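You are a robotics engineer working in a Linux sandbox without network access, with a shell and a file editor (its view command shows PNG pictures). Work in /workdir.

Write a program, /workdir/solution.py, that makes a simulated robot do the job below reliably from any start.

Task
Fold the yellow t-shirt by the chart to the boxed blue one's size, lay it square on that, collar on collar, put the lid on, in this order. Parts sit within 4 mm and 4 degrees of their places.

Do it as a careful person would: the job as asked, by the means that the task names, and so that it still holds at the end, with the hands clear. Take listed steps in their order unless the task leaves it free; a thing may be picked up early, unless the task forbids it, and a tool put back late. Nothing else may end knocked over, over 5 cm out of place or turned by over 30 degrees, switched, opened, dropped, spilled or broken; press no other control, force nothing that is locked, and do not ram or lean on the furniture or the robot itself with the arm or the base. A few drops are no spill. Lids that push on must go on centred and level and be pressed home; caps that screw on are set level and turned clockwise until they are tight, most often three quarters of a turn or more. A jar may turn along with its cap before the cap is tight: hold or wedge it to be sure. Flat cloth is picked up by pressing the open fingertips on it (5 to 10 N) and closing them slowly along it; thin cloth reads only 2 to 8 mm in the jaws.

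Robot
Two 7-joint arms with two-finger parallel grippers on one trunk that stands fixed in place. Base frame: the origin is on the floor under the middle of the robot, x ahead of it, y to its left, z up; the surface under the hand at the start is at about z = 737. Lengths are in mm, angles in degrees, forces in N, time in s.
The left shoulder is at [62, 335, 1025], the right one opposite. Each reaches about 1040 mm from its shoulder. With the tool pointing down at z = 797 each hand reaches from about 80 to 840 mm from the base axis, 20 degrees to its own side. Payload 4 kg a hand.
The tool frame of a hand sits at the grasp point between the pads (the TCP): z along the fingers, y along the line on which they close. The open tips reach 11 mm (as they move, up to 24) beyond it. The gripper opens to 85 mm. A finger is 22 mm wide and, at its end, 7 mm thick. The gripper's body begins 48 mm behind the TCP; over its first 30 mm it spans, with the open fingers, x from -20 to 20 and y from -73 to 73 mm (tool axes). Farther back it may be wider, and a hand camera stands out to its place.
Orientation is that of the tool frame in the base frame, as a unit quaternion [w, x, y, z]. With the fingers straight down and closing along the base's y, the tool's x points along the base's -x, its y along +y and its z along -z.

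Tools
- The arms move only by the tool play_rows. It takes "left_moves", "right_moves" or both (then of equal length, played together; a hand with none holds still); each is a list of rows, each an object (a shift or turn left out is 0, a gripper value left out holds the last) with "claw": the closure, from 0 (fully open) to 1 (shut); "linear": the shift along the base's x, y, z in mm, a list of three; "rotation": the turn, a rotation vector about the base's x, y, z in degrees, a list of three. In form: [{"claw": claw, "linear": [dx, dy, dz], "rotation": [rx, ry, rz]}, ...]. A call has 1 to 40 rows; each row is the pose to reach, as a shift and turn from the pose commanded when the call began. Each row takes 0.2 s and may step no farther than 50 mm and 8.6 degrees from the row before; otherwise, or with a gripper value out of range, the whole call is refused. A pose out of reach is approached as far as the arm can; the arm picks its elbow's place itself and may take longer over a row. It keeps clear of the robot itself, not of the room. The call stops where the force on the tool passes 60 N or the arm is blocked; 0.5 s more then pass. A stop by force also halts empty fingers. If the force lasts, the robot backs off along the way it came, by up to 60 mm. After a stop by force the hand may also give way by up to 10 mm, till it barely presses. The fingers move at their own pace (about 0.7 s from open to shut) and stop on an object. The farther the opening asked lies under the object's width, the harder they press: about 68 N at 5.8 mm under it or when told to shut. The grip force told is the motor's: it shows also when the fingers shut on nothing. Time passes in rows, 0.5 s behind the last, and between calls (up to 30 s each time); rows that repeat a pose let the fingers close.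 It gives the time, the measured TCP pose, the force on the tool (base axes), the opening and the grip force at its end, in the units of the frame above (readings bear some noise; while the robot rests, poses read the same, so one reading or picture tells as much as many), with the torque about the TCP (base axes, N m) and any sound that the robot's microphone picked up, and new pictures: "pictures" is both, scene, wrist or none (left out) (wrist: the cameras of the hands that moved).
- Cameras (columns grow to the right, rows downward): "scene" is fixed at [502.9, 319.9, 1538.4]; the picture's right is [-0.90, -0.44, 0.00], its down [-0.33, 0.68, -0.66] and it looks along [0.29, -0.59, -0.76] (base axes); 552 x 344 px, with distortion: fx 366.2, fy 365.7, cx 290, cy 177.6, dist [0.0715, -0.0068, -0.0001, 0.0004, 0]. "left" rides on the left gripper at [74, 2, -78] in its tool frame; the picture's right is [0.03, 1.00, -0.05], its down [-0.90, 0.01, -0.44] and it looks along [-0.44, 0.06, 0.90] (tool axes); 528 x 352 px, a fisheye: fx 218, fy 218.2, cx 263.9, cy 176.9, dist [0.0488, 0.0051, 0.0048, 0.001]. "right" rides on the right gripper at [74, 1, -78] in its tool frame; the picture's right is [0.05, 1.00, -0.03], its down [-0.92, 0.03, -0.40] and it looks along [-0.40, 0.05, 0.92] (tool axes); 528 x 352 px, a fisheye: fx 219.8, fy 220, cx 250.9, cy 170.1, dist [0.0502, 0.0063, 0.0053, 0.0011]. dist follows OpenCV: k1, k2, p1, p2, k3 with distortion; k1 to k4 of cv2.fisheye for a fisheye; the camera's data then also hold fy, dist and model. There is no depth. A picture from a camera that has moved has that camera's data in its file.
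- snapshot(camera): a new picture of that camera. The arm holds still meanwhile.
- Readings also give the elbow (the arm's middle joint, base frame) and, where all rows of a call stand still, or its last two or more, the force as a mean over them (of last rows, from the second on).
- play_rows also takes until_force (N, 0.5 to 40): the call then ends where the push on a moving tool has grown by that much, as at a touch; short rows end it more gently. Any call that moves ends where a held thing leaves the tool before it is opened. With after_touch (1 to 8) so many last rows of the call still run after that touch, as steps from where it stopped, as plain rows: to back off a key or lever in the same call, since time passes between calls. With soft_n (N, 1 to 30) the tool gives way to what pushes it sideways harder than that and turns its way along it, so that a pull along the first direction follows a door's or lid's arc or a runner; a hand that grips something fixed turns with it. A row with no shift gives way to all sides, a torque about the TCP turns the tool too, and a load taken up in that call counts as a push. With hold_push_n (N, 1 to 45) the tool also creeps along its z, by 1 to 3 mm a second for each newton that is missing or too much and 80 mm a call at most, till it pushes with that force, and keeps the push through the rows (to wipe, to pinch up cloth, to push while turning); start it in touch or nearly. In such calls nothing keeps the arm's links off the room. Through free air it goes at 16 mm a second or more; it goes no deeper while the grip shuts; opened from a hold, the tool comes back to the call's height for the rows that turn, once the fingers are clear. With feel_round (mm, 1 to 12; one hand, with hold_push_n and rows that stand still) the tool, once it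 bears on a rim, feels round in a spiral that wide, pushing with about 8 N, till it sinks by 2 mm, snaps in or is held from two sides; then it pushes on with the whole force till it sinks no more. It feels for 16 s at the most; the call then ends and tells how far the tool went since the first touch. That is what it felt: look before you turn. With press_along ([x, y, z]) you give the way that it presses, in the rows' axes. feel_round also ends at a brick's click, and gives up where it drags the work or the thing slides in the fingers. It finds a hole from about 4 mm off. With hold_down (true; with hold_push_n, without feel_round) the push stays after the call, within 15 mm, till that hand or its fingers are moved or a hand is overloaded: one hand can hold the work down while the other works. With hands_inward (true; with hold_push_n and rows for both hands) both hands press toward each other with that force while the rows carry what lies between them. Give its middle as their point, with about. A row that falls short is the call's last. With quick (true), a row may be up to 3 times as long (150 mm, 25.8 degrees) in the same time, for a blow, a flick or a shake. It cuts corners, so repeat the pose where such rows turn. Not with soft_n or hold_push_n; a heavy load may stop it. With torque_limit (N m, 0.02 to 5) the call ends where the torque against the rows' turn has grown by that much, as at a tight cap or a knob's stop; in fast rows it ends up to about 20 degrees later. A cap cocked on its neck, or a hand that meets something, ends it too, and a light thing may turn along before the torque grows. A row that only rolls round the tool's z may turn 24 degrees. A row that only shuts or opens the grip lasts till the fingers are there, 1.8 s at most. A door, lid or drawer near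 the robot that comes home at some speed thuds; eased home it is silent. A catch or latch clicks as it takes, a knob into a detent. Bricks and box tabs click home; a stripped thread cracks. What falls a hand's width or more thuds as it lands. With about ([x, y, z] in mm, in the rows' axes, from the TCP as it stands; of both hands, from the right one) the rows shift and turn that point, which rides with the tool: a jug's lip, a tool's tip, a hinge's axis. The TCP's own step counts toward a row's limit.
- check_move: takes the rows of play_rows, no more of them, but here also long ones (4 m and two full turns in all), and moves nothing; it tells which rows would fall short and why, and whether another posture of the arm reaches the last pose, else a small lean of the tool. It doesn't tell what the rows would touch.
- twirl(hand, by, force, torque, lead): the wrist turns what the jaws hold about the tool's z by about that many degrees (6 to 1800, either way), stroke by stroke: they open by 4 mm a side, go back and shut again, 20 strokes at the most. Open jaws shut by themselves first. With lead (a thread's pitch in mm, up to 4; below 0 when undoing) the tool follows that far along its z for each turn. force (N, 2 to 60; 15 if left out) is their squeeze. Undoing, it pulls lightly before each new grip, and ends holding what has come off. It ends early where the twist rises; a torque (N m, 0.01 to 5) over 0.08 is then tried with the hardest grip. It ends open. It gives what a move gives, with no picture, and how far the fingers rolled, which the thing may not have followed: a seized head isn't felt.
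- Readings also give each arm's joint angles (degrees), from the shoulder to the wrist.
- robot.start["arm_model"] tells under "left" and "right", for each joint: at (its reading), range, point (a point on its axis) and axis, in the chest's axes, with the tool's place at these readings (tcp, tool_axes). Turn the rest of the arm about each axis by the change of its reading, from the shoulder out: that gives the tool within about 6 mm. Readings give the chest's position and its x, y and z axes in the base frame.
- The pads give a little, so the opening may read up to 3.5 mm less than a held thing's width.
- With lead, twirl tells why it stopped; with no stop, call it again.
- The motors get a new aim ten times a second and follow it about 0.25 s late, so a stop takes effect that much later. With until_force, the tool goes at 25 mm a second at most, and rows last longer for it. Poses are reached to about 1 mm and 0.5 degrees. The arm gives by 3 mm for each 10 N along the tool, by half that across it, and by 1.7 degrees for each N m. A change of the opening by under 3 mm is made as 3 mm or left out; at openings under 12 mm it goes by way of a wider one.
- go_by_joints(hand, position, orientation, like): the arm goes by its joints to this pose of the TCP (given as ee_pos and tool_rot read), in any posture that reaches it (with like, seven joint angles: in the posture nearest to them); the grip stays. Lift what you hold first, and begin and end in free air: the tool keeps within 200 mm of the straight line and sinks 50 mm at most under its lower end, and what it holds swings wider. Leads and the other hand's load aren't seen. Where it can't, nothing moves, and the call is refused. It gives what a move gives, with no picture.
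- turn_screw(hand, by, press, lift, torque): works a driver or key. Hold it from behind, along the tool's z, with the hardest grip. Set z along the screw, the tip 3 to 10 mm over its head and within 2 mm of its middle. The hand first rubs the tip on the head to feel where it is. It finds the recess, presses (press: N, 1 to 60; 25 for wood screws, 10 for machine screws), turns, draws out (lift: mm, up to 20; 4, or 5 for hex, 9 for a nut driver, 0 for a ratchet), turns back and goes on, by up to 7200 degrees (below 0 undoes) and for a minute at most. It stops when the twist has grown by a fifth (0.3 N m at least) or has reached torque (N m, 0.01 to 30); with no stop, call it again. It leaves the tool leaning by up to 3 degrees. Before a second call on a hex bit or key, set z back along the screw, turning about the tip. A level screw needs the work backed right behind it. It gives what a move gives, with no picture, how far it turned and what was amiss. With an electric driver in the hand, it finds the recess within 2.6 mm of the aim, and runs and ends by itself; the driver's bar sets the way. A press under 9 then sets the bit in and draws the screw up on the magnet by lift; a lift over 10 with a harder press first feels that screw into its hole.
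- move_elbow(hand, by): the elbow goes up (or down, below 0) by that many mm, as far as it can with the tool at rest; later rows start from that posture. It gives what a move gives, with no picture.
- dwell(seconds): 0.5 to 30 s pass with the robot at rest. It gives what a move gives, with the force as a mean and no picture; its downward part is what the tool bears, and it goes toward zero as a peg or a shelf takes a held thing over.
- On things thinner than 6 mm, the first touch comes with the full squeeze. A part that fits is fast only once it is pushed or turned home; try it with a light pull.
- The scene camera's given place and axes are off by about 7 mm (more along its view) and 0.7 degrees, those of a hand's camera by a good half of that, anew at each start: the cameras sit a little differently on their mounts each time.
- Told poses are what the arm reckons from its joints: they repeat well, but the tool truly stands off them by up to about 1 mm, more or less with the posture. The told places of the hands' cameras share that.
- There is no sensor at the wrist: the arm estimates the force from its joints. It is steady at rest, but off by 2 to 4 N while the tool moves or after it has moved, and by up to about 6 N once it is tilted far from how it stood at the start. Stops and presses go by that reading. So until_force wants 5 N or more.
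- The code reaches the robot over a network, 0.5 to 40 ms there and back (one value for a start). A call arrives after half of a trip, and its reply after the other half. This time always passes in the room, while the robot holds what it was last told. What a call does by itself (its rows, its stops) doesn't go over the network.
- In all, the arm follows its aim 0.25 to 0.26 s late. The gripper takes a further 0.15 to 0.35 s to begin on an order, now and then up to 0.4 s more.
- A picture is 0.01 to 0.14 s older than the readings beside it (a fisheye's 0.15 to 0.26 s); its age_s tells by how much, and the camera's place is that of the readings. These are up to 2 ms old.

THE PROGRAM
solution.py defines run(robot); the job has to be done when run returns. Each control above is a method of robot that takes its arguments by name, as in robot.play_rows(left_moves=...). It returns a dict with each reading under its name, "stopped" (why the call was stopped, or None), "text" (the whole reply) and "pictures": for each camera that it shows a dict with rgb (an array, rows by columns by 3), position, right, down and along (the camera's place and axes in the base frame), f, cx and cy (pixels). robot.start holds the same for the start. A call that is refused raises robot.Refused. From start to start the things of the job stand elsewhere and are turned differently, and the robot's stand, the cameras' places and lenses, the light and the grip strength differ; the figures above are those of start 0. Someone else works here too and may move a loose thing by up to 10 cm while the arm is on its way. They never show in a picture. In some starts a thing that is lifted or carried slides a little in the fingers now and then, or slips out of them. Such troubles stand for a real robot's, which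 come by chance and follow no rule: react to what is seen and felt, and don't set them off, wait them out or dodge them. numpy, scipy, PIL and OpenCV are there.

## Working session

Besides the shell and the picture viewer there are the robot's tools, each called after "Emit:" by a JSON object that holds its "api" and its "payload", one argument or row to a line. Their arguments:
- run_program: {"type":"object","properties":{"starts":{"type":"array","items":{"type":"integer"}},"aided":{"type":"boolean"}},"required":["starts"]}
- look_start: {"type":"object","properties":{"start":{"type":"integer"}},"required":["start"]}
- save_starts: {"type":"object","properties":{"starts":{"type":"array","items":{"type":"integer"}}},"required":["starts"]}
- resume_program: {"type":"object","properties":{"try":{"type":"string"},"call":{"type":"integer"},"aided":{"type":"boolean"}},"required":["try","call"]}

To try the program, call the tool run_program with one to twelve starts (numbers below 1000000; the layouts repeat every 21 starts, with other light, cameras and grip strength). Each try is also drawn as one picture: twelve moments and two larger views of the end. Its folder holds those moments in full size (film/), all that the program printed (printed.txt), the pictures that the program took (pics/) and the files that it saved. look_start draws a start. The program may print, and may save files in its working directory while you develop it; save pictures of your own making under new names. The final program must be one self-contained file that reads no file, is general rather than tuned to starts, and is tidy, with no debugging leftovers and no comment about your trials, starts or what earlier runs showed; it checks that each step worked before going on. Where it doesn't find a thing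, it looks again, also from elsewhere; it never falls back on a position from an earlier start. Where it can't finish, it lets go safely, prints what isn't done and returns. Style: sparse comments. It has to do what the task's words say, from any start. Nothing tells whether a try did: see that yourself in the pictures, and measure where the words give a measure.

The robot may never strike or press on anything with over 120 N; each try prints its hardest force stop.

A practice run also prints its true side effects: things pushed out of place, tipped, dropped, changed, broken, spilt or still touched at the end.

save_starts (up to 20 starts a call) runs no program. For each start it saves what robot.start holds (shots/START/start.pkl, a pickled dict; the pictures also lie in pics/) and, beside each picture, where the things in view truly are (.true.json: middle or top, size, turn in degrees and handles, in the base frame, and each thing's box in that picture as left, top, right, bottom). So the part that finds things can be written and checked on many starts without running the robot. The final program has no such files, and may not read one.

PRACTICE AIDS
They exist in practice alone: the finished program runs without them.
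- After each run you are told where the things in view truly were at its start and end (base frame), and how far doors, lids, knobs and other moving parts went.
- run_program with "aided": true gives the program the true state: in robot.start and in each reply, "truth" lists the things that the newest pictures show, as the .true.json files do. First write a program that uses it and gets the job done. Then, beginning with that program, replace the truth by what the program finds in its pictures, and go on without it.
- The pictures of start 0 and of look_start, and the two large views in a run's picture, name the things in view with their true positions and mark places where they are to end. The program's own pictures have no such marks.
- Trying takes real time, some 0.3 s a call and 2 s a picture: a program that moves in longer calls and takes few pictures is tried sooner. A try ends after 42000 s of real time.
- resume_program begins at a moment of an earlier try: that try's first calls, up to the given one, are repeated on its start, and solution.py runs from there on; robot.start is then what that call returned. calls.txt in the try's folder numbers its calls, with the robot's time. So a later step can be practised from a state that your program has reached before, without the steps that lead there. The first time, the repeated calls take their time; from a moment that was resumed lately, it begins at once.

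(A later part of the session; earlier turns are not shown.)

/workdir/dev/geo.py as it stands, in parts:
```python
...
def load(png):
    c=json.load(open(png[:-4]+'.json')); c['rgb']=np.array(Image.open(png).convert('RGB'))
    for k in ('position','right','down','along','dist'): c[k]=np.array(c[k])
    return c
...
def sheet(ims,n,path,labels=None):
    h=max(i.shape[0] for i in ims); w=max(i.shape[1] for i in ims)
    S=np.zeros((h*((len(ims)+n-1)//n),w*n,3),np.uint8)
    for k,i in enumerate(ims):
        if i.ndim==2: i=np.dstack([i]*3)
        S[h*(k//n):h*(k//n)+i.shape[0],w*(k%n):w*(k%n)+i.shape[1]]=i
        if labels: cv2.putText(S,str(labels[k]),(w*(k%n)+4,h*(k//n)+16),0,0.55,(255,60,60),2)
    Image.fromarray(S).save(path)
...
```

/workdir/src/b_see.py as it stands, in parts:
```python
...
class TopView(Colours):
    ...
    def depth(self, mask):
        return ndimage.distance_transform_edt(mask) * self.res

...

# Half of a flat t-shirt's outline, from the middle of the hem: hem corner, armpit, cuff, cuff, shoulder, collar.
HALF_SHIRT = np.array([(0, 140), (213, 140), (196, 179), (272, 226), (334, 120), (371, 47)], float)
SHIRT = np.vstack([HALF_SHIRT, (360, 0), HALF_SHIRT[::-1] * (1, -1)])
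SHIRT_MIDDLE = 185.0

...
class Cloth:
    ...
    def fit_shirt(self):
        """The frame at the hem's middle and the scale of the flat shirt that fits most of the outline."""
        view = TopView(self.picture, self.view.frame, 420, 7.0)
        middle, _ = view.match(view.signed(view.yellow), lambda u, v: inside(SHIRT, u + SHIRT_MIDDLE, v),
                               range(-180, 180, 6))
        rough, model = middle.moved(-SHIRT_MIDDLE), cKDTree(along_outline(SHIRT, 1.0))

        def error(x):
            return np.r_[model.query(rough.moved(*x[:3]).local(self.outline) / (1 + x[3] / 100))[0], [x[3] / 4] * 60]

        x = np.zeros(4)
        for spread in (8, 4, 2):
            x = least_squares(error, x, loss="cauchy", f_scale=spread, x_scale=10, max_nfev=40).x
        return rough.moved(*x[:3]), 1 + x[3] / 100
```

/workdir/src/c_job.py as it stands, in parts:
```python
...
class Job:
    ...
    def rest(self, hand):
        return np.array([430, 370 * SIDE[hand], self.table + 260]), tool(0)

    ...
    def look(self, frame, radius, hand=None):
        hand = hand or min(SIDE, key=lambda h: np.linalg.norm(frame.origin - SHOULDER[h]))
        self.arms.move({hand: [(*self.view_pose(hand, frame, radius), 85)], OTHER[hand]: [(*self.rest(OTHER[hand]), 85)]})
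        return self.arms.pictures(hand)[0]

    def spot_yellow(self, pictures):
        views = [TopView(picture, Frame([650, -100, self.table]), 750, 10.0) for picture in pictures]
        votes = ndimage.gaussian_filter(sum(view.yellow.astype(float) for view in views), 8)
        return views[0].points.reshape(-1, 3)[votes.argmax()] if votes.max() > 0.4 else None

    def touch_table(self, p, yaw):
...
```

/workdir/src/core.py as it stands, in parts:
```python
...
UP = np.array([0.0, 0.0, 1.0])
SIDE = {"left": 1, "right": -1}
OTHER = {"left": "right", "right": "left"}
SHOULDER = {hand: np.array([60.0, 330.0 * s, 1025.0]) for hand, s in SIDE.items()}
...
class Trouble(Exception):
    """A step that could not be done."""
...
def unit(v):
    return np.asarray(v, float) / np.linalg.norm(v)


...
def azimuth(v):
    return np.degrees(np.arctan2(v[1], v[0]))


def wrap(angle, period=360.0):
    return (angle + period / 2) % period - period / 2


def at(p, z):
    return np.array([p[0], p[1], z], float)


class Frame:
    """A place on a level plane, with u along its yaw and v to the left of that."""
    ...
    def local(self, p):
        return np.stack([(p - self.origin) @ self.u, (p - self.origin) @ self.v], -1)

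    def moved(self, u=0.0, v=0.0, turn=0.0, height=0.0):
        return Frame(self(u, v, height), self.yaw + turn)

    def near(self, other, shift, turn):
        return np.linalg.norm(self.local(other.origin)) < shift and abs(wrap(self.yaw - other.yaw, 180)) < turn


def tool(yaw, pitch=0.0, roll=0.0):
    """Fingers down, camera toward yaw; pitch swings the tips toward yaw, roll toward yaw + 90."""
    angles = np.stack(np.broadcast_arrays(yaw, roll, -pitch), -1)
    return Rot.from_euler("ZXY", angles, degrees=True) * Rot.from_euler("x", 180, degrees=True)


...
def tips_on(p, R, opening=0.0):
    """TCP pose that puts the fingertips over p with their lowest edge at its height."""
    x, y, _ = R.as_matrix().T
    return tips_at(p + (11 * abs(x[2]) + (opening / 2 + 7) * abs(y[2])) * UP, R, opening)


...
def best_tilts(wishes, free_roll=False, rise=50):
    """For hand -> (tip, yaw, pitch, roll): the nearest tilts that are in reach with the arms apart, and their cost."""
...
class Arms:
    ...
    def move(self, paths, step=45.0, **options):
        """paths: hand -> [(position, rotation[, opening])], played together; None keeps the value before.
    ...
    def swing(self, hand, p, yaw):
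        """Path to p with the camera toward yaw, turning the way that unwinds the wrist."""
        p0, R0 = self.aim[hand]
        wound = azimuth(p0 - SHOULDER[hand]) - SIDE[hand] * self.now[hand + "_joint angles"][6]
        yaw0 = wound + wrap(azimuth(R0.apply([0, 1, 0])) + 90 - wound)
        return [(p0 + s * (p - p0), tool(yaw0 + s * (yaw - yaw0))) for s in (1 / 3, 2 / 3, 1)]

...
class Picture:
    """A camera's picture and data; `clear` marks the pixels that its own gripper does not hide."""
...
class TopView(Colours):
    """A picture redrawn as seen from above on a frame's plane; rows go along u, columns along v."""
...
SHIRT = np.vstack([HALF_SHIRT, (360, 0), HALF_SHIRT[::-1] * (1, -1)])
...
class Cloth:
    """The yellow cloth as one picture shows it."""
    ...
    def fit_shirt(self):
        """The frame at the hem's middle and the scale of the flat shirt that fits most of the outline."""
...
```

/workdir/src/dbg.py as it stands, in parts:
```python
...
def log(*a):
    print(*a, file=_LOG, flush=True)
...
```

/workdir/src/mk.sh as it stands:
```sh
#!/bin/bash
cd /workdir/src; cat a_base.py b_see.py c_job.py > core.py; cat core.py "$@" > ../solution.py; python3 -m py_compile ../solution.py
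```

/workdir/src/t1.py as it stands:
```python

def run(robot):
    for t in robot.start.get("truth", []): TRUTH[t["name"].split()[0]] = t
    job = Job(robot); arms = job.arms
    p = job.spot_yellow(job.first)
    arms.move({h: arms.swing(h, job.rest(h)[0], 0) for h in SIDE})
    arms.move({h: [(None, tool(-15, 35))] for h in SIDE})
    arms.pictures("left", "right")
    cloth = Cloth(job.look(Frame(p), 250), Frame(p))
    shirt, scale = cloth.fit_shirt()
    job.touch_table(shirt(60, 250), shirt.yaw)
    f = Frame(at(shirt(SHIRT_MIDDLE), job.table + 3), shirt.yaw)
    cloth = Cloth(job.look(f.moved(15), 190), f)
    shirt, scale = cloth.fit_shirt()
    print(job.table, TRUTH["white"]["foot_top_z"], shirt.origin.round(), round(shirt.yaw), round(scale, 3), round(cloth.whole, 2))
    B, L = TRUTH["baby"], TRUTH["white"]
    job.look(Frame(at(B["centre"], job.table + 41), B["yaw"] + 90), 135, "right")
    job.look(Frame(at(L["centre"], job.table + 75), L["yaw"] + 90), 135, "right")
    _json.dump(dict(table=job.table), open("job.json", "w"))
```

Emit:
{"api": "run_program", "payload": {
  "starts": [1,2,3,4,5,6,7,10,11,13,15,18],
  "aided": true
}}

```text
start 1: the program ran to its end; ended at 29 s after 20 calls; force stops 0; side effects: none; picture: runs/014_start1/film.png
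truly, at the start (base frame, mm): yellow baby t-shirt middle [722.0, -58.0, 745.0], its own corners (two of the hem, then the upper outer ends) [[508.0, -138.0, 744.0], [691.0, -34.0, 767.0], [851.0, 131.0, 745.0], [752.0, -275.0, 744.0]], the middle of its top edge [873.0, -89.0, 743.0], 94% lying open; white bow lid middle [684.0, -649.0, 792.0], turned -117.0 degrees; folded blue baby t-shirt middle [593.0, -373.0, 758.0]; baby gift box middle [595.0, -372.0, 761.0], turned -101.0 degrees
truly, at the end (base frame, mm): yellow baby t-shirt middle [722.0, -58.0, 745.0], its own corners (two of the hem, then the upper outer ends) [[508.0, -138.0, 744.0], [691.0, -34.0, 767.0], [851.0, 131.0, 745.0], [752.0, -275.0, 744.0]], the middle of its top edge [873.0, -89.0, 743.0], 94% lying open; white bow lid middle [684.0, -649.0, 792.0], turned -117.0 degrees; folded blue baby t-shirt middle [593.0, -373.0, 758.0]; baby gift box middle [595.0, -372.0, 761.0], turned -101.0 degrees
741.4774731369798 [742.0, 842.0] [543. -14. 744.] -14 0.943 1.0

start 2: the program ran to its end; ended at 31 s after 20 calls; force stops 0; side effects: none; picture: runs/014_start2/film.png
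truly, at the start (base frame, mm): yellow baby t-shirt middle [742.0, 72.0, 738.0], its own corners (two of the hem, then the upper outer ends) [[558.0, -49.0, 736.0], [572.0, 220.0, 738.0], [856.0, 256.0, 737.0], [829.0, -127.0, 736.0]], the middle of its top edge [877.0, 37.0, 736.0], 96% lying open; white bow lid middle [703.0, -567.0, 787.0], turned -81.0 degrees
truly, at the end (base frame, mm): yellow baby t-shirt middle [742.0, 72.0, 738.0], its own corners (two of the hem, then the upper outer ends) [[558.0, -49.0, 736.0], [572.0, 220.0, 738.0], [856.0, 256.0, 737.0], [829.0, -127.0, 736.0]], the middle of its top edge [877.0, 37.0, 736.0], 96% lying open; white bow lid middle [703.0, -567.0, 787.0], turned -81.0 degrees; folded blue baby t-shirt middle [752.0, -285.0, 751.0]; baby gift box middle [753.0, -283.0, 755.0], turned -72.0 degrees
733.5774731369797 [734.0, 840.0] [561.  84. 737.] -2 0.934 0.96

start 3: the program ran to its end; ended at 30 s after 20 calls; force stops 0; side effects: none; picture: runs/014_start3/film.png
truly, at the start (base frame, mm): yellow baby t-shirt middle [650.0, -269.0, 737.0], its own corners (two of the hem, then the upper outer ends) [[424.0, -287.0, 737.0], [566.0, -59.0, 740.0], [835.0, -138.0, 738.0], [614.0, -493.0, 738.0]], the middle of its top edge [786.0, -354.0, 737.0], 100% lying open; white bow lid middle [342.0, -791.0, 785.0], turned -108.0 degrees; folded blue baby t-shirt middle [416.0, -563.0, 751.0]; baby gift box middle [418.0, -563.0, 755.0], turned -113.0 degrees
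truly, at the end (base frame, mm): yellow baby t-shirt middle [650.0, -269.0, 737.0], its own corners (two of the hem, then the upper outer ends) [[424.0, -287.0, 737.0], [566.0, -59.0, 740.0], [835.0, -138.0, 738.0], [614.0, -493.0, 738.0]], the middle of its top edge [786.0, -354.0, 737.0], 100% lying open; white bow lid middle [342.0, -791.0, 785.0], turned -108.0 degrees; folded blue baby t-shirt middle [416.0, -563.0, 751.0]; baby gift box middle [418.0, -563.0, 755.0], turned -113.0 degrees
734.8774731369799 [735.0, 835.0] [ 496. -166.  738.] -32 0.968 0.94

start 4: the program ran to its end; ended at 27 s after 20 calls; force stops 0; side effects: none; picture: runs/014_start4/film.png
truly, at the start (base frame, mm): yellow baby t-shirt middle [687.0, 188.0, 749.0], its own corners (two of the hem, then the upper outer ends) [[554.0, 56.0, 748.0], [493.0, 303.0, 750.0], [754.0, 404.0, 749.0], [790.0, -12.0, 749.0]], the middle of its top edge [846.0, 202.0, 748.0], 100% lying open; white bow lid middle [708.0, -449.0, 798.0], turned -107.0 degrees
truly, at the end (base frame, mm): yellow baby t-shirt middle [687.0, 188.0, 749.0], its own corners (two of the hem, then the upper outer ends) [[554.0, 56.0, 748.0], [493.0, 303.0, 750.0], [754.0, 404.0, 749.0], [790.0, -12.0, 749.0]], the middle of its top edge [846.0, 202.0, 748.0], 100% lying open; white bow lid middle [708.0, -449.0, 798.0], turned -107.0 degrees; folded blue baby t-shirt middle [748.0, -183.0, 763.0]; baby gift box middle [750.0, -182.0, 767.0], turned -95.0 degrees
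745.5774731369797 [747.0, 849.0] [498. 165. 749.] 5 0.972 0.98

start 5: the program ran to its end; ended at 30 s after 20 calls; force stops 0; side effects: none; picture: runs/014_start5/film.png
truly, at the start (base frame, mm): yellow baby t-shirt middle [719.0, 60.0, 735.0], its own corners (two of the hem, then the upper outer ends) [[693.0, 41.0, 746.0], [541.0, 199.0, 739.0], [817.0, 256.0, 733.0], [781.0, -159.0, 733.0]], the middle of its top edge [871.0, 42.0, 733.0], 93% lying open; white bow lid middle [650.0, -556.0, 780.0], turned -108.0 degrees; folded blue baby t-shirt middle [677.0, -298.0, 747.0]; baby gift box middle [679.0, -297.0, 750.0], turned -106.0 degrees
truly, at the end (base frame, mm): yellow baby t-shirt middle [719.0, 60.0, 735.0], its own corners (two of the hem, then the upper outer ends) [[693.0, 41.0, 746.0], [541.0, 199.0, 739.0], [817.0, 256.0, 733.0], [781.0, -159.0, 733.0]], the middle of its top edge [871.0, 42.0, 733.0], 93% lying open; white bow lid middle [650.0, -556.0, 780.0], turned -108.0 degrees; folded blue baby t-shirt middle [677.0, -298.0, 747.0]; baby gift box middle [679.0, -297.0, 750.0], turned -106.0 degrees
730.5774731369797 [731.0, 830.0] [528.  70. 734.] -5 0.947 1.0

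start 6: the program ran to its end; ended at 30 s after 20 calls; force stops 0; side effects: none; picture: runs/014_start6/film.png
truly, at the start (base frame, mm): yellow baby t-shirt middle [718.0, 85.0, 746.0], its own corners (two of the hem, then the upper outer ends) [[524.0, -30.0, 744.0], [618.0, 137.0, 765.0], [807.0, 291.0, 743.0], [790.0, -125.0, 745.0]], the middle of its top edge [872.0, 80.0, 744.0], 95% lying open; white bow lid middle [670.0, -517.0, 793.0], turned -76.0 degrees
truly, at the end (base frame, mm): yellow baby t-shirt middle [718.0, 85.0, 746.0], its own corners (two of the hem, then the upper outer ends) [[524.0, -30.0, 744.0], [618.0, 137.0, 765.0], [807.0, 291.0, 743.0], [790.0, -125.0, 745.0]], the middle of its top edge [872.0, 80.0, 744.0], 95% lying open; white bow lid middle [670.0, -517.0, 793.0], turned -76.0 degrees; folded blue baby t-shirt middle [681.0, -263.0, 759.0]; baby gift box middle [683.0, -262.0, 762.0], turned -93.0 degrees
742.7774731369798 [742.0, 843.0] [530. 101. 746.] -3 0.952 1.0

start 7: the program ran to its end; ended at 30 s after 20 calls; force stops 0; side effects: none; picture: runs/014_start7/film.png
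truly, at the start (base frame, mm): yellow baby t-shirt middle [641.0, -327.0, 747.0], its own corners (two of the hem, then the upper outer ends) [[558.0, -255.0, 753.0], [571.0, -113.0, 748.0], [832.0, -215.0, 746.0], [577.0, -544.0, 746.0]], the middle of its top edge [765.0, -426.0, 745.0], 96% lying open; white bow lid middle [264.0, -776.0, 797.0], turned -130.0 degrees; folded blue baby t-shirt middle [395.0, -582.0, 760.0]; baby gift box middle [397.0, -583.0, 764.0], turned -127.0 degrees
truly, at the end (base frame, mm): yellow baby t-shirt middle [641.0, -327.0, 747.0], its own corners (two of the hem, then the upper outer ends) [[558.0, -255.0, 753.0], [571.0, -113.0, 748.0], [832.0, -215.0, 746.0], [577.0, -544.0, 746.0]], the middle of its top edge [765.0, -426.0, 745.0], 96% lying open; white bow lid middle [264.0, -776.0, 797.0], turned -130.0 degrees; folded blue baby t-shirt middle [395.0, -582.0, 760.0]; baby gift box middle [397.0, -583.0, 764.0], turned -127.0 degrees
743.1706226752453 [743.0, 850.0] [ 494. -217.  746.] -37 0.952 0.97

start 10: the program ran to its end; ended at 32 s after 20 calls; force stops 0; side effects: none; picture: runs/014_start10/film.png
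truly, at the start (base frame, mm): yellow baby t-shirt middle [702.0, 106.0, 737.0], its own corners (two of the hem, then the upper outer ends) [[520.0, -21.0, 735.0], [525.0, 248.0, 739.0], [760.0, 186.0, 766.0], [790.0, -96.0, 736.0]], the middle of its top edge [863.0, 110.0, 735.0], 97% lying open; white bow lid middle [758.0, -484.0, 786.0], turned -102.0 degrees; folded blue baby t-shirt middle [646.0, -237.0, 750.0]; baby gift box middle [648.0, -236.0, 754.0], turned -89.0 degrees
truly, at the end (base frame, mm): yellow baby t-shirt middle [702.0, 106.0, 737.0], its own corners (two of the hem, then the upper outer ends) [[520.0, -21.0, 735.0], [525.0, 248.0, 739.0], [760.0, 186.0, 766.0], [790.0, -96.0, 736.0]], the middle of its top edge [863.0, 110.0, 735.0], 97% lying open; white bow lid middle [758.0, -484.0, 786.0], turned -102.0 degrees; folded blue baby t-shirt middle [646.0, -237.0, 750.0]; baby gift box middle [648.0, -236.0, 754.0], turned -89.0 degrees
733.5774731369797 [734.0, 839.0] [521. 111. 737.] 0 0.96 1.0

start 11: the program ran to its end; ended at 30 s after 20 calls; force stops 0; side effects: none; picture: runs/014_start11/film.png
truly, at the start (base frame, mm): yellow baby t-shirt middle [671.0, -281.0, 743.0], its own corners (two of the hem, then the upper outer ends) [[604.0, -247.0, 749.0], [586.0, -71.0, 744.0], [853.0, -155.0, 740.0], [623.0, -503.0, 742.0]], the middle of its top edge [800.0, -370.0, 741.0], 97% lying open; white bow lid middle [310.0, -735.0, 788.0], turned -126.0 degrees; folded blue baby t-shirt middle [436.0, -544.0, 755.0]; baby gift box middle [438.0, -544.0, 758.0], turned -131.0 degrees
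truly, at the end (base frame, mm): yellow baby t-shirt middle [671.0, -281.0, 743.0], its own corners (two of the hem, then the upper outer ends) [[604.0, -247.0, 749.0], [586.0, -71.0, 744.0], [853.0, -155.0, 740.0], [623.0, -503.0, 742.0]], the middle of its top edge [800.0, -370.0, 741.0], 97% lying open; white bow lid middle [310.0, -735.0, 788.0], turned -126.0 degrees; folded blue baby t-shirt middle [436.0, -544.0, 755.0]; baby gift box middle [438.0, -544.0, 758.0], turned -131.0 degrees
738.9662336441247 [739.0, 838.0] [ 516. -184.  742.] -33 0.967 1.0

start 13: the program ran to its end; ended at 30 s after 20 calls; force stops 0; side effects: none; picture: runs/014_start13/film.png
truly, at the start (base frame, mm): yellow baby t-shirt middle [733.0, -98.0, 749.0], its own corners (two of the hem, then the upper outer ends) [[606.0, -91.0, 754.0], [584.0, 70.0, 750.0], [864.0, 83.0, 748.0], [768.0, -323.0, 748.0]], the middle of its top edge [888.0, -137.0, 747.0], 100% lying open; white bow lid middle [529.0, -688.0, 795.0], turned -103.0 degrees; folded blue baby t-shirt middle [657.0, -458.0, 762.0]; baby gift box middle [659.0, -457.0, 765.0], turned -99.0 degrees
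truly, at the end (base frame, mm): yellow baby t-shirt middle [733.0, -98.0, 749.0], its own corners (two of the hem, then the upper outer ends) [[606.0, -91.0, 754.0], [584.0, 70.0, 750.0], [864.0, 83.0, 748.0], [768.0, -323.0, 748.0]], the middle of its top edge [888.0, -137.0, 747.0], 100% lying open; white bow lid middle [529.0, -688.0, 795.0], turned -103.0 degrees; folded blue baby t-shirt middle [657.0, -458.0, 762.0]; baby gift box middle [659.0, -457.0, 765.0], turned -99.0 degrees
745.3774731369799 [745.0, 845.0] [556. -62. 748.] -13 0.949 1.0

start 15: the program ran to its end; ended at 30 s after 20 calls; force stops 0; side effects: none; picture: runs/014_start15/film.png
truly, at the start (base frame, mm): yellow baby t-shirt middle [705.0, 144.0, 735.0], its own corners (two of the hem, then the upper outer ends) [[534.0, -3.0, 733.0], [518.0, 266.0, 736.0], [787.0, 347.0, 734.0], [822.0, -30.0, 734.0]], the middle of its top edge [854.0, 142.0, 736.0], 98% lying open; white bow lid middle [735.0, -464.0, 784.0], turned -76.0 degrees
truly, at the end (base frame, mm): yellow baby t-shirt middle [705.0, 144.0, 735.0], its own corners (two of the hem, then the upper outer ends) [[534.0, -3.0, 733.0], [518.0, 266.0, 736.0], [787.0, 347.0, 734.0], [822.0, -30.0, 734.0]], the middle of its top edge [854.0, 142.0, 736.0], 98% lying open; white bow lid middle [735.0, -464.0, 784.0], turned -76.0 degrees; folded blue baby t-shirt middle [693.0, -225.0, 748.0]; baby gift box middle [694.0, -223.0, 752.0], turned -76.0 degrees
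731.1774731369799 [731.0, 836.0] [520. 129. 734.] 2 0.963 0.98

start 18: the program ran to its end; ended at 30 s after 20 calls; force stops 0; side effects: none; picture: runs/014_start18/film.png
truly, at the start (base frame, mm): yellow baby t-shirt middle [727.0, -62.0, 749.0], its own corners (two of the hem, then the upper outer ends) [[676.0, -111.0, 770.0], [571.0, 93.0, 761.0], [851.0, 122.0, 748.0], [755.0, -284.0, 746.0]], the middle of its top edge [874.0, -98.0, 747.0], 92% lying open; white bow lid middle [570.0, -663.0, 796.0], turned -95.0 degrees; folded blue baby t-shirt middle [567.0, -366.0, 762.0]; baby gift box middle [569.0, -365.0, 765.0], turned -106.0 degrees
truly, at the end (base frame, mm): yellow baby t-shirt middle [727.0, -62.0, 749.0], its own corners (two of the hem, then the upper outer ends) [[676.0, -111.0, 770.0], [571.0, 93.0, 761.0], [851.0, 122.0, 748.0], [755.0, -284.0, 746.0]], the middle of its top edge [874.0, -98.0, 747.0], 92% lying open; white bow lid middle [570.0, -663.0, 796.0], turned -95.0 degrees; folded blue baby t-shirt middle [567.0, -366.0, 762.0]; baby gift box middle [569.0, -365.0, 765.0], turned -106.0 degrees
744.7774731369798 [745.0, 848.0] [543. -21. 748.] -13 0.945 1.0
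```

```bash
cd /workdir && cat > dev/d.py <<'E'
import sys,glob,pickle,json,re,os
sys.path[:0]=['/workdir/dev','/workdir/src']
import geo
from core import *
def rundir(name): return sorted(glob.glob(f'/workdir/runs/{name}'))[-1]
def pk(run,k):
    fs=sorted(glob.glob(rundir(run)+'/p*.pkl'))
    f=fs[k] if isinstance(k,int) else [f for f in fs if k in os.path.basename(f)][-1]
    d,g,T=pickle.load(open(f,'rb')); return Picture(d,g),T
class Draw:
    def __init__(s,pic,frame,radius,res,gain=1.0):
        s.v=TopView(pic,frame,radius,res); s.im=np.ascontiguousarray((s.v.rgb[::-1,::-1]*gain).clip(0,255).astype(np.uint8)); s.n=(len(s.im)-1)/2
    def px(s,P):
        l=s.v.frame.local(np.asarray(P,float))/s.v.res
        return np.round(s.n-l[...,::-1]).astype(np.int32)
    def poly(s,P,c=(255,0,0),closed=True): cv2.polylines(s.im,[s.px(P)],closed,c,1,cv2.LINE_AA)
    def dot(s,P,c=(255,0,0),r=4):
        for p in np.atleast_2d(s.px(P)): cv2.circle(s.im,tuple(map(int,p)),r,c,1 if r>1 else -1,cv2.LINE_AA)
    def arrow(s,a,b,c=(0,0,255)): cv2.arrowedLine(s.im,tuple(map(int,s.px(a))),tuple(map(int,s.px(b))),c,1,cv2.LINE_AA,tipLength=0.08)
def show(ims,n,lab=None): geo.sheet(ims,n,'/workdir/tmp/a.png',lab)
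E
python3 - <<'E'
import sys; sys.path.insert(0,'dev')
from d import *
ims=[];S=[1,2,3,4,5,6,7,10,11,13,15,18]
for i in S:
    pic,T=pk(f'014_start{i}',-3); y=T['yellow']; tz=T['white']['foot_top_z'][0]
    f=Frame(at(y['centre'],tz+3))
    c=Cloth(pic,f); sh,sc=c.fit_shirt()
    D=Draw(pic,sh.moved(180),240,1.0,1.15); D.poly(sh(*(SHIRT*sc).T)); D.dot(y['own_corners']+[y['neck']],(0,0,255)); ims.append(D.im)
show(ims,4,S)
E
```

```text
(no output)
```

View /workdir/tmp/a.png

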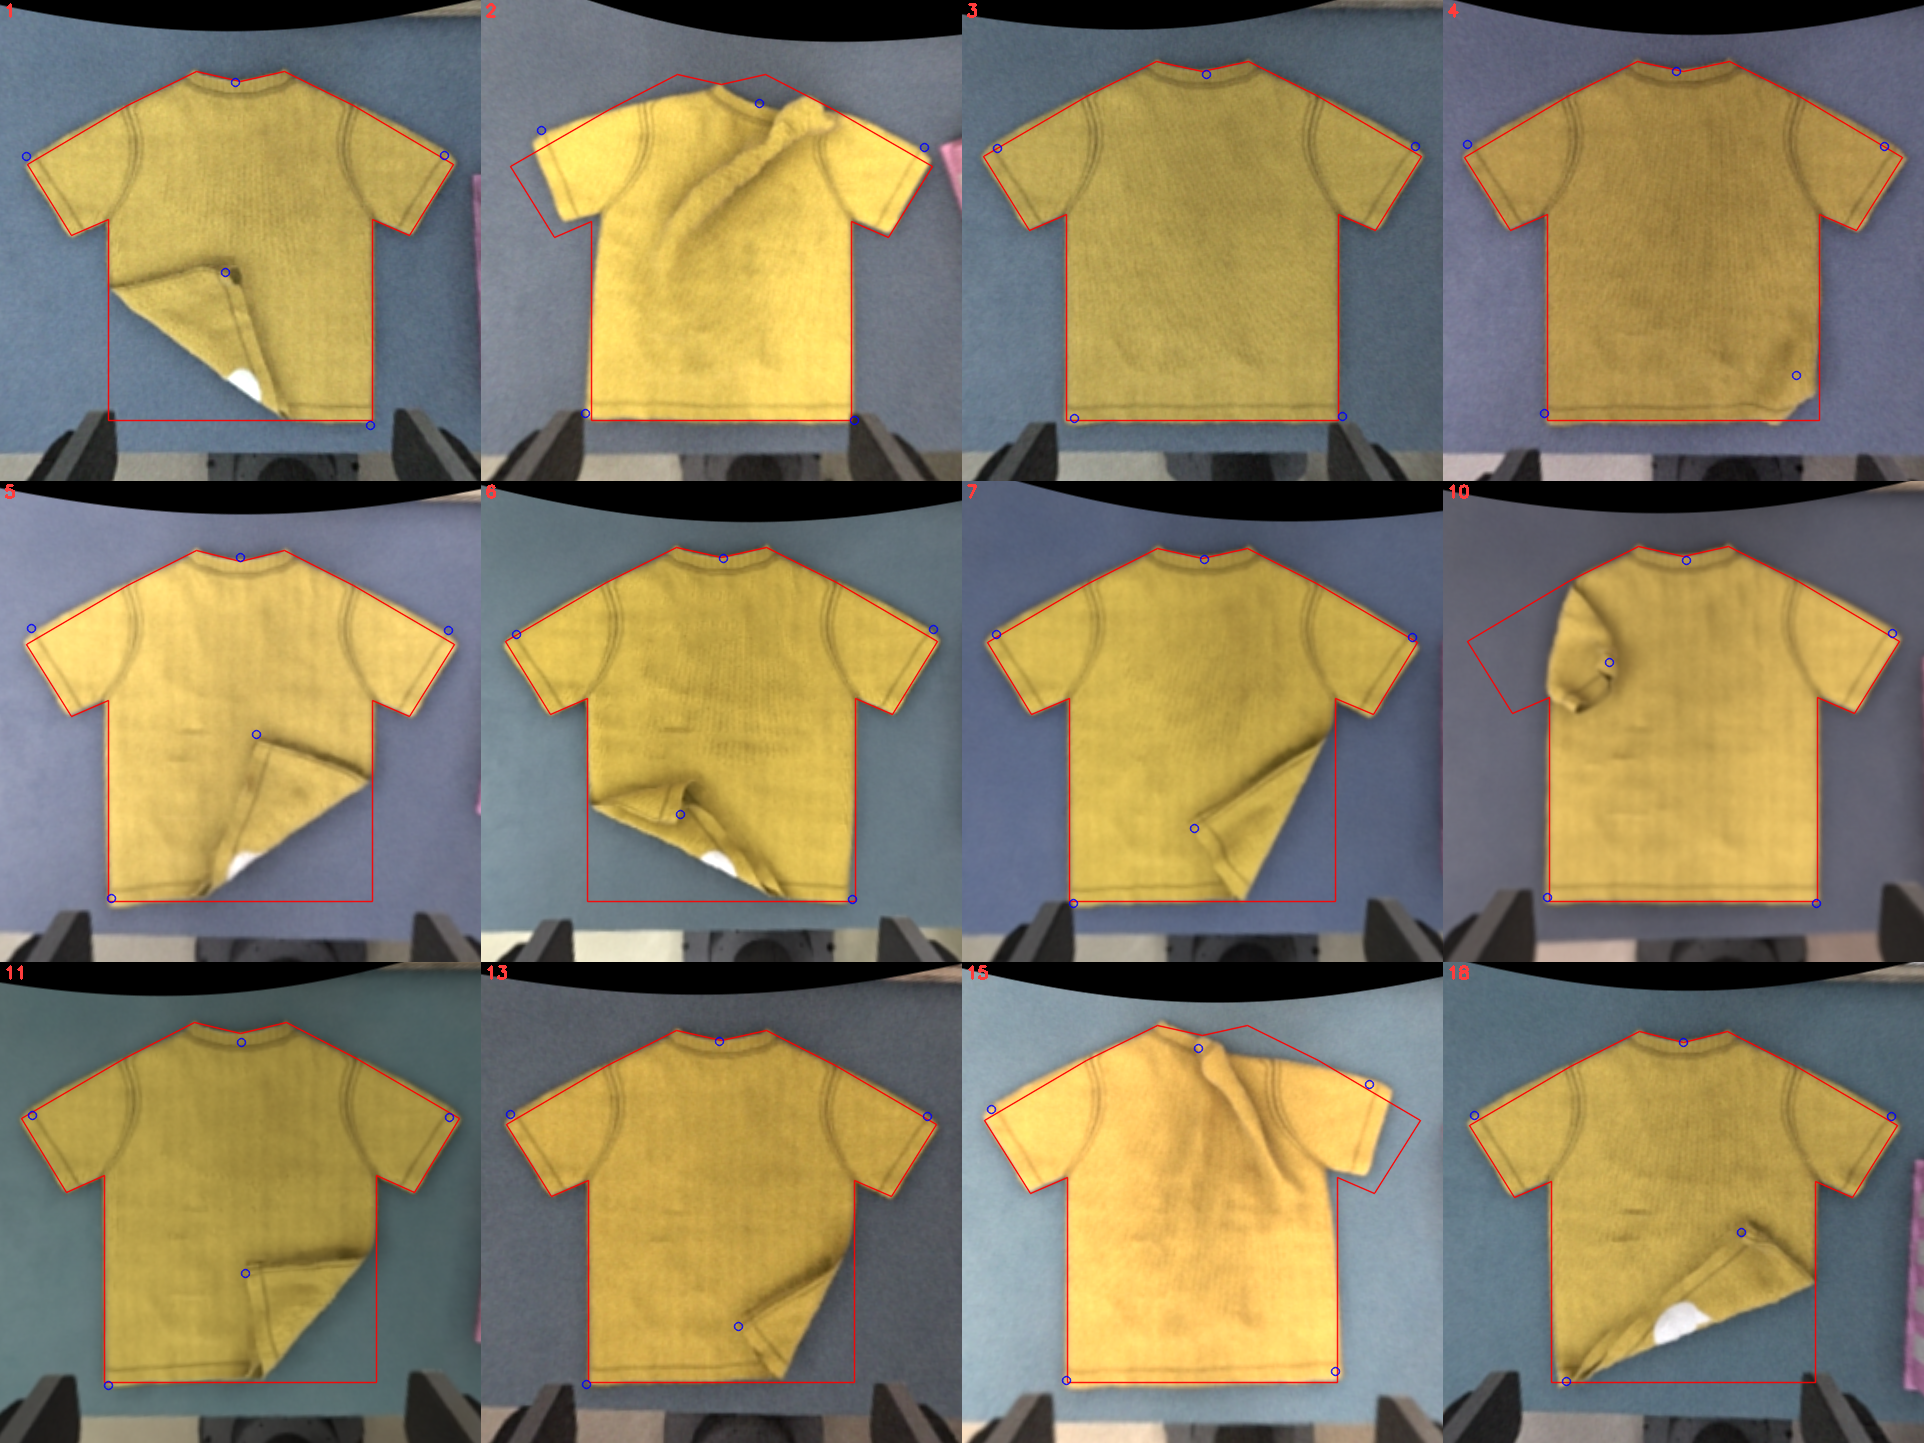

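```bash
cd /workdir/src && python3 - <<'E'
s=open('b_see.py').read()
s=s.replace("[(0, 140), (213, 140), (196, 179), (272, 226), (334, 120), (371, 47)]","[(0, 136), (209, 136), (192, 174), (268, 219), (361, 46)]").replace("(360, 0)","(350, 0)").replace("cuff, cuff, shoulder, collar","cuff, cuff, collar").replace("SHIRT_MIDDLE = 185.0","SHIRT_MIDDLE = 180.0")
s=s.replace("""[x[3] / 4] * 60]""","""[x[3] / 3] * 60]""").replace("""        for spread in (8, 4, 2):
            x = least_squares(error, x, loss="cauchy",""","""        for spread in (12, 6, 3):
            x = least_squares(error, x, loss="arctan",""")
s=s.rstrip()+'''

    def gap(self, points):
        """How far each point lies from the cloth."""
        return cKDTree(self.points[:, :2]).query(points[..., :2])[0]


'''
open('b_see.py','w').write(s)
E
./mk.sh dbg.py t1.py; cd ..; python3 - <<'E'
import sys,time; sys.path.insert(0,'dev')
from d import *
ims=[];S=[1,2,3,4,5,6,7,10,11,13,15,18]
for i in S:
    pic,T=pk(f'014_start{i}',-3); y=T['yellow']; tz=T['white']['foot_top_z'][0]
    f=Frame(at(y['centre'],tz+3)); t=time.time()
    c=Cloth(pic,f); sh,sc=c.fit_shirt()
    print(i,round(sc,3),round(time.time()-t,2),c.gap(sh(*(SHIRT*sc).T)).round(), sh.local(np.array(y['own_corners']+[y['neck']])).round().tolist())
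E
```

```text
1 0.972 0.21 [106.   1.   2.   4.   2.   1.   2.   1.   2.   1.   5.] [[-4.0, -129.0], [149.0, 15.0], [266.0, 213.0], [265.0, -205.0], [339.0, 4.0]]
2 0.973 0.22 [ 4.  1. 20. 30. 26.  6. 35.  5.  2.  1.  2.] [[-0.0, -134.0], [7.0, 135.0], [289.0, 179.0], [273.0, -205.0], [316.0, -40.0]]
3 0.999 0.2 [2. 1. 2. 3. 3. 1. 3. 1. 2. 1. 4.] [[4.0, -140.0], [3.0, 128.0], [272.0, 205.0], [275.0, -213.0], [346.0, -4.0]]
4 0.997 0.22 [ 3.  1.  4.  3.  2.  1.  1.  2.  1.  0. 26.] [[45.0, -113.0], [7.0, 139.0], [276.0, 215.0], [274.0, -202.0], [349.0, 6.0]]
5 0.979 0.2 [  4.   0.   4.   3.   3.   1.   2.   3.   2.   1. 105.] [[169.0, -16.0], [4.0, 129.0], [275.0, 209.0], [273.0, -208.0], [346.0, -0.0]]
6 0.986 0.19 [88.  1.  1.  3.  1.  0.  1.  1.  2.  1. 10.] [[3.0, -130.0], [88.0, 41.0], [270.0, 204.0], [273.0, -212.0], [345.0, -3.0]]
7 0.983 0.21 [ 1.  1.  2.  2.  1.  0.  1.  6.  1.  1. 84.] [[74.0, 8.0], [-1.0, 129.0], [268.0, 207.0], [265.0, -210.0], [343.0, -2.0]]
10 0.987 0.21 [ 1.  0. 38. 86.  2.  1.  2.  2.  3.  1.  3.] [[-1.0, -133.0], [4.0, 136.0], [239.0, 74.0], [269.0, -208.0], [342.0, -2.0]]
11 1.003 0.21 [ 2.  1.  2.  3.  2.  1.  3.  3.  1.  1. 90.] [[110.0, -5.0], [-1.0, 133.0], [268.0, 208.0], [266.0, -209.0], [341.0, -1.0]]
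13 0.976 0.24 [ 0.  1.  3.  2.  2.  1.  4.  2.  1.  1. 66.] [[54.0, -16.0], [-2.0, 136.0], [269.0, 209.0], [262.0, -208.0], [340.0, -1.0]]
15 0.993 0.22 [ 2.  0.  4.  2.  2.  4. 32. 33. 22.  6.  6.] [[11.0, -132.0], [3.0, 137.0], [274.0, 210.0], [298.0, -168.0], [335.0, 3.0]]
18 0.979 0.24 [10.  1.  3.  1.  1.  0.  2.  3.  2.  1. 93.] [[152.0, -58.0], [3.0, 117.0], [269.0, 209.0], [268.0, -208.0], [342.0, -0.0]]
```

```bash
cd /workdir/src && cat >> c_job.py <<'E'
    def go(self, paths, **options):
        stopped = self.arms.move(paths, **options)
        if stopped:
            raise Trouble(stopped)

    def hover(self, poses, opening):
        """Bring the hands over their poses, each from its own side."""
        self.go({hand: [(p + 140 * UP + (-30, 70 * SIDE[hand], 0), R, opening), (p + 60 * UP, R)]
                 for hand, (p, R) in poses.items()})

    def withdraw(self):
        aims = self.arms.aim
        self.go({hand: [(at(p, max(p[2], self.table + 110)), None),
                        (at(p, max(p[2], self.table + 190)) + (-40, 80 * SIDE[hand], 0), None)]
                 for hand, (p, _) in aims.items()})

    def find_shirt(self, near):
        frame = Frame(at(near(SHIRT_MIDDLE), self.table + 3), near.yaw)
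        cloth = Cloth(self.look(frame.moved(-5), 190), frame)
        self.shirt, self.scale = cloth.fit_shirt()
        return cloth

    def smooth(self, cloth, goal):
        gap = cloth.gap(goal)
        reach = np.linalg.norm(cloth.outline - goal, axis=1)
        way = unit(goal - cloth.outline[reach < 1.2 * gap + 10].mean(0))
        start, end = at(goal - (2 * gap + 15) * way, self.table + 3.5), at(goal + 10 * way, self.table + 3.5)
        places = cloth.view.points[cloth.view.depth(cloth.mask) > 40]
        spans = np.linalg.norm(places - start, axis=1)
        behind = (goal - places) @ way / np.linalg.norm(goal - places, axis=1)
        pin = at(places[np.argmax(behind + np.minimum(spans, 130) / 200 + spans / 3000)], self.table - 1)
        plans = []
        for hand in SIDE:
            outward = azimuth(start - SHOULDER[hand])
            for yaw in (outward + wrap(azimuth(way) + turn - outward) for turn in (90, -90)):
                if abs(yaw - outward) < 125:
                    for pin_yaw in (self.shirt.yaw, self.shirt.yaw - 70 * SIDE[hand]):
                        tilts, cost = best_tilts({hand: (start, yaw, 0, 0), OTHER[hand]: (pin, pin_yaw, 0, 0)}, True)
                        last, more = best_tilts({hand: (end, yaw, *tilts[hand]), OTHER[hand]: (pin, pin_yaw, *tilts[OTHER[hand]])}, True)
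                        more += np.abs(last[OTHER[hand]] - tilts[OTHER[hand]]).sum()
                        plans.append((cost + more, hand, tool(yaw, *tilts[hand]), tool(yaw, *last[hand]), tool(pin_yaw, *tilts[OTHER[hand]]), (yaw, pin_yaw, tilts, last)))
        cost, hand, R0, R1, R_pin, info = min(plans, key=lambda plan: plan[0])
        log("smooth", cost, hand, info, self.shirt.local(np.array([pin, start, end])).round())
        poses = {hand: tips_on(start, R0), OTHER[hand]: tips_on(pin, R_pin)}
        self.hover(poses, 0)
        self.go({h: [(p + 15 * UP, R), (p + 5 * UP, R), (p, R)] for h, (p, R) in poses.items()})
        self.go({hand: [tips_on((start + end) / 2, R0)]}, step=25, pictures="both")
        self.go({hand: [tips_on(end, R1)]}, step=25, pictures="both")
        self.withdraw()

    def spread(self):
        for _ in range(3):
            cloth = self.find_shirt(self.shirt)
            goals = self.shirt(*(SHIRT * self.scale).T)
            gaps = cloth.gap(goals)
            log("gaps", gaps.round(), self.scale)
            if gaps.max() < 12 or _ == 2:
                break
            k = gaps.argmax()
            goal = goals[k]
            if k in (2, 3): goal = 0.35 * goals[2] + 0.65 * goals[3]
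            if k in (7, 8): goal = 0.35 * goals[8] + 0.65 * goals[7]
            self.smooth(cloth, goal)

    def survey(self):
        arms = self.arms
        p = self.spot_yellow(self.first)
        self.go({h: arms.swing(h, self.rest(h)[0], 0) for h in SIDE})
        self.shirt, self.scale = Cloth(self.look(Frame(p), 250), Frame(p)).fit_shirt()
        self.touch_table(self.shirt(60, 250), self.shirt.yaw)

E
cat > t2.py <<'E'

def run(robot):
    job = Job(robot)
    job.survey()
    job.spread()
E
./mk.sh dbg.py t2.py
```

```text
(no output)
```

Emit:
{"api": "run_program", "payload": {
  "starts": [1,2,6,7,10,18],
  "aided": true
}}

```text
start 1: the program ran to its end; ended at 40 s after 18 calls; force stops 0; side effects: none; picture: runs/015_start1/film.png
truly, at the start (base frame, mm): yellow baby t-shirt middle [722.0, -58.0, 745.0], its own corners (two of the hem, then the upper outer ends) [[508.0, -138.0, 744.0], [691.0, -34.0, 767.0], [851.0, 131.0, 745.0], [752.0, -275.0, 744.0]], the middle of its top edge [873.0, -89.0, 743.0], 94% lying open; white bow lid middle [684.0, -649.0, 792.0], turned -117.0 degrees; folded blue baby t-shirt middle [593.0, -373.0, 758.0]; baby gift box middle [595.0, -372.0, 761.0], turned -101.0 degrees
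truly, at the end (base frame, mm): yellow baby t-shirt middle [717.0, -51.0, 744.0], its own corners (two of the hem, then the upper outer ends) [[509.0, -137.0, 743.0], [573.0, 120.0, 747.0], [851.0, 132.0, 743.0], [753.0, -274.0, 744.0]], the middle of its top edge [873.0, -88.0, 743.0], 100% lying open; white bow lid middle [684.0, -649.0, 792.0], turned -117.0 degrees; folded blue baby t-shirt middle [593.0, -373.0, 758.0]; baby gift box middle [595.0, -372.0, 761.0], turned -101.0 degrees

start 2: the program ran to its end; ended at 36 s after 18 calls; force stops 0; side effects: none; picture: runs/015_start2/film.png
truly, at the start (base frame, mm): yellow baby t-shirt middle [742.0, 72.0, 738.0], its own corners (two of the hem, then the upper outer ends) [[558.0, -49.0, 736.0], [572.0, 220.0, 738.0], [856.0, 256.0, 737.0], [829.0, -127.0, 736.0]], the middle of its top edge [877.0, 37.0, 736.0], 96% lying open; white bow lid middle [703.0, -567.0, 787.0], turned -81.0 degrees
truly, at the end (base frame, mm): yellow baby t-shirt middle [747.0, 74.0, 737.0], its own corners (two of the hem, then the upper outer ends) [[563.0, -44.0, 744.0], [574.0, 220.0, 738.0], [851.0, 268.0, 735.0], [824.0, -133.0, 735.0]], the middle of its top edge [904.0, 58.0, 736.0], 100% lying open; white bow lid middle [703.0, -567.0, 787.0], turned -81.0 degrees; folded blue baby t-shirt middle [752.0, -285.0, 751.0]; baby gift box middle [753.0, -283.0, 755.0], turned -72.0 degrees

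start 6: the program crashed; ended at 31 s after 13 calls; force stops 0; side effects: baby tee is still touched; picture: runs/015_start6/film.png
truly, at the start (base frame, mm): yellow baby t-shirt middle [718.0, 85.0, 746.0], its own corners (two of the hem, then the upper outer ends) [[524.0, -30.0, 744.0], [618.0, 137.0, 765.0], [807.0, 291.0, 743.0], [790.0, -125.0, 745.0]], the middle of its top edge [872.0, 80.0, 744.0], 95% lying open; white bow lid middle [670.0, -517.0, 793.0], turned -76.0 degrees
truly, at the end (base frame, mm): yellow baby t-shirt middle [720.0, 85.0, 746.0], its own corners (two of the hem, then the upper outer ends) [[526.0, -32.0, 745.0], [617.0, 136.0, 766.0], [811.0, 291.0, 745.0], [791.0, -125.0, 746.0]], the middle of its top edge [876.0, 79.0, 744.0], 96% lying open; white bow lid middle [670.0, -517.0, 793.0], turned -76.0 degrees; baby gift box middle [683.0, -262.0, 762.0], turned -93.0 degrees; folded blue baby t-shirt middle [681.0, -263.0, 759.0]
Traceback (most recent call last):
  File "solution.py", line 519, in run
    job.spread()
    ~~~~~~~~~~^^
  File "solution.py", line 482, in spread
    self.smooth(cloth, goal)
    ~~~~~~~~~~~^^^^^^^^^^^^^
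  File "solution.py", line 466, in smooth
    self.go({hand: [tips_on((start + end) / 2, R0)]}, step=25, pictures="both")
    ~~~~~~~^^^^^^^^^^^^^^^^^^^^^^^^^^^^^^^^^^^^^^^^^^^^^^^^^^^^^^^^^^^^^^^^^^^^
  File "solution.py", line 423, in go
    raise Trouble(stopped)
<run_path>.Trouble: a hand fell short

start 7: the program ran to its end; ended at 38 s after 18 calls; force stops 0; side effects: none; picture: runs/015_start7/film.png
truly, at the start (base frame, mm): yellow baby t-shirt middle [641.0, -327.0, 747.0], its own corners (two of the hem, then the upper outer ends) [[558.0, -255.0, 753.0], [571.0, -113.0, 748.0], [832.0, -215.0, 746.0], [577.0, -544.0, 746.0]], the middle of its top edge [765.0, -426.0, 745.0], 96% lying open; white bow lid middle [264.0, -776.0, 797.0], turned -130.0 degrees; folded blue baby t-shirt middle [395.0, -582.0, 760.0]; baby gift box middle [397.0, -583.0, 764.0], turned -127.0 degrees
truly, at the end (base frame, mm): yellow baby t-shirt middle [636.0, -330.0, 746.0], its own corners (two of the hem, then the upper outer ends) [[413.0, -329.0, 752.0], [570.0, -115.0, 749.0], [832.0, -215.0, 747.0], [580.0, -549.0, 746.0]], the middle of its top edge [764.0, -426.0, 745.0], 100% lying open; white bow lid middle [264.0, -776.0, 797.0], turned -130.0 degrees; folded blue baby t-shirt middle [395.0, -582.0, 760.0]; baby gift box middle [397.0, -583.0, 764.0], turned -127.0 degrees

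start 10: the program ran to its end; ended at 33 s after 18 calls; force stops 0; side effects: none; picture: runs/015_start10/film.png
truly, at the start (base frame, mm): yellow baby t-shirt middle [702.0, 106.0, 737.0], its own corners (two of the hem, then the upper outer ends) [[520.0, -21.0, 735.0], [525.0, 248.0, 739.0], [760.0, 186.0, 766.0], [790.0, -96.0, 736.0]], the middle of its top edge [863.0, 110.0, 735.0], 97% lying open; white bow lid middle [758.0, -484.0, 786.0], turned -102.0 degrees; folded blue baby t-shirt middle [646.0, -237.0, 750.0]; baby gift box middle [648.0, -236.0, 754.0], turned -89.0 degrees
truly, at the end (base frame, mm): yellow baby t-shirt middle [703.0, 114.0, 736.0], its own corners (two of the hem, then the upper outer ends) [[521.0, -20.0, 736.0], [522.0, 248.0, 740.0], [789.0, 319.0, 742.0], [789.0, -95.0, 737.0]], the middle of its top edge [861.0, 114.0, 735.0], 100% lying open; white bow lid middle [758.0, -484.0, 786.0], turned -102.0 degrees; folded blue baby t-shirt middle [646.0, -237.0, 750.0]; baby gift box middle [648.0, -236.0, 754.0], turned -89.0 degrees

start 18: the program ran to its end; ended at 38 s after 18 calls; force stops 0; side effects: none; picture: runs/015_start18/film.png
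truly, at the start (base frame, mm): yellow baby t-shirt middle [727.0, -62.0, 749.0], its own corners (two of the hem, then the upper outer ends) [[676.0, -111.0, 770.0], [571.0, 93.0, 761.0], [851.0, 122.0, 748.0], [755.0, -284.0, 746.0]], the middle of its top edge [874.0, -98.0, 747.0], 92% lying open; white bow lid middle [570.0, -663.0, 796.0], turned -95.0 degrees; folded blue baby t-shirt middle [567.0, -366.0, 762.0]; baby gift box middle [569.0, -365.0, 765.0], turned -106.0 degrees
truly, at the end (base frame, mm): yellow baby t-shirt middle [719.0, -62.0, 748.0], its own corners (two of the hem, then the upper outer ends) [[514.0, -147.0, 751.0], [571.0, 105.0, 755.0], [851.0, 122.0, 749.0], [756.0, -285.0, 748.0]], the middle of its top edge [875.0, -99.0, 747.0], 100% lying open; white bow lid middle [570.0, -663.0, 796.0], turned -95.0 degrees; folded blue baby t-shirt middle [567.0, -366.0, 762.0]; baby gift box middle [569.0, -365.0, 765.0], turned -106.0 degrees
```

```bash
cd /workdir; cut -c1-330 runs/015_start6/log.txt | tail -16; cut -c1-260 runs/015_start2/log.txt | grep -v snap | sed -n '16,32p'; grep -h -A1 "smooth:46[67]" runs/015_start{1,7,10,18}/log.txt | grep F; python3 - <<'E'
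import sys; sys.path.insert(0,'dev')
from d import *
ims=[];S=[1,2,7,10,18]
for i in S:
    pic,T=pk(f'015_start{i}',-1); y=T['yellow']; tz=y['centre'][2]-2
    f=Frame(at(y['centre'],tz+3))
    c=Cloth(pic,f); sh,sc=c.fit_shirt()
    D=Draw(pic,sh.moved(180),240,1.0,1.1); D.poly(sh(*(SHIRT*sc).T)); ims.append(D.im)
show(ims,3,S)
E
```

```text
       left [ 635.4   93.1 1014.3] F [-0.4, 1.6, -0.1] o 85.2 q [ 29  40  12  54  -6  79 -16]
       right [ 430.1 -369.7 1002.9] F [-0.7, -0.2, -0.5] o 85.2 q [-27  13 -26 101   6  67   0]
#10 snap {'camera': 'left'} [{'name': 'yellow baby t-shirt', 'centre': [718.0, 85.0, 746.0], 'corners': [[798.0, 299.0, 745.0], [524.0, -30.0, 744.0], [781.0, -132.0, 745.0], [888.0, 126.0, 744.0]], 'top_z': 772.0, 'own_corners': [[524.0, -30.0, 744.0], [618.0, 137.0, 765.0], [807.0, 291.0, 743.0], [790.0, -125.0, 745.0]], 'lies
gaps [ 6.  1.  3.  3. 33. 12. 18.  8.  1.  1. 76.] 0.9966044210140151
smooth 10.077922223088429 left (np.float64(79.51473011104437), 138.77465665306238, {'left': array([ -4., -16.]), 'right': array([  4., -16.])}, {'left': array([ -8., -40.]), 'right': array([  8., -16.])}) [[ 285.   43.]
 [ 143.  -50.]
 [  -9. -141.]]
#11 [21s t=27.2] go:421 stop=None
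       left [783.7 102.  832. ] F [-1.1, 2.0, -0.7] o 0.0 q [ 25  63  25  46 -29  60 -83]
       right [618.2 115.7 827.5] F [0.1, -1.0, -0.8] o 0.0 q [ 18  65 -48  57  43  58  82]
#12 [30s t=28.5] go:421 stop=None
       left [783.5 101.8 770.8] F [1.0, 0.1, 2.4] o 0.0 q [ 24  67  24  48 -30  53 -81]
       right [619.  115.7 770.3] F [0.0, 0.0, 3.5] o 0.0 q [ 17  69 -47  59  46  52  80]
#13 [51s t=30.5] go:421 stop=a hand fell short
   TEXT ['left hand out of reach, approached as far as the arm can: row 4 (row 4: joint 4 at its end (1 is at the shoulder); short by 24.0 mm and 0.0 degrees)']
       left [846.7  89.5 771.8] F [0.0, -0.2, 3.1] o 0.0 q [ 17  85  42   2 -44  77 -94]
       right [ 429.6 -370.2  993.5] F [0.6, 0.4, 0.2] o 85.2 q [-34  15 -35 102  10  66  -4]
gaps [ 5.  2. 20. 30. 27.  6. 35.  5.  2.  1.  4.] 0.9740295281346312
smooth 0.66 right (np.float64(83.50611375816473), 68.39477237536758, {'left': array([-8.,  0.]), 'right': array([ 12., -24.])}, {'left': array([-8.,  0.]), 'right': array([ 16., -40.])}) [[ 39. -15.]
 [267. -38.]
 [362. -46.]]
#11 [20s t=25.6] go:421 stop=None
       right [816.8  36.4 824.5] F [-0.2, 0.7, 0.9] o 0.0 q [ 18  74 -40  32  47  56  44]
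       left [600.8  71.9 817.2] F [1.5, 0.4, -0.3] o 0.0 q [ 32  53  22  70 -28  63 -73]
#12 [35s t=27.7] go:421 stop=None
       right [817.   36.2 763.5] F [0.3, 1.5, 1.9] o 0.0 q [ 18  78 -39  34  50  50  42]
       left [601.4  71.3 760.6] F [0.2, 0.2, 4.7] o 0.0 q [ 31  57  20  72 -30  57 -71]
#13 [46s t=28.8] go:421 stop=None
       right [856.8  30.6 763.8] F [-0.8, 2.0, 1.6] o 0.0 q [ 25  89 -44   1  46  63  60]
#14 [59s t=30.3] go:421 stop=None
       right [899.6  24.  762.1] F [-0.3, 1.7, 2.1] o 0.0 q [ 17  81 -31  34  57  30  38]
#15 [64s t=32.0] go:421 stop=None
       left [560.6 152.1 923.5] F [0.5, 0.9, 0.8] o 0.0 q [ 28  38  24  79 -23  69 -68]
```

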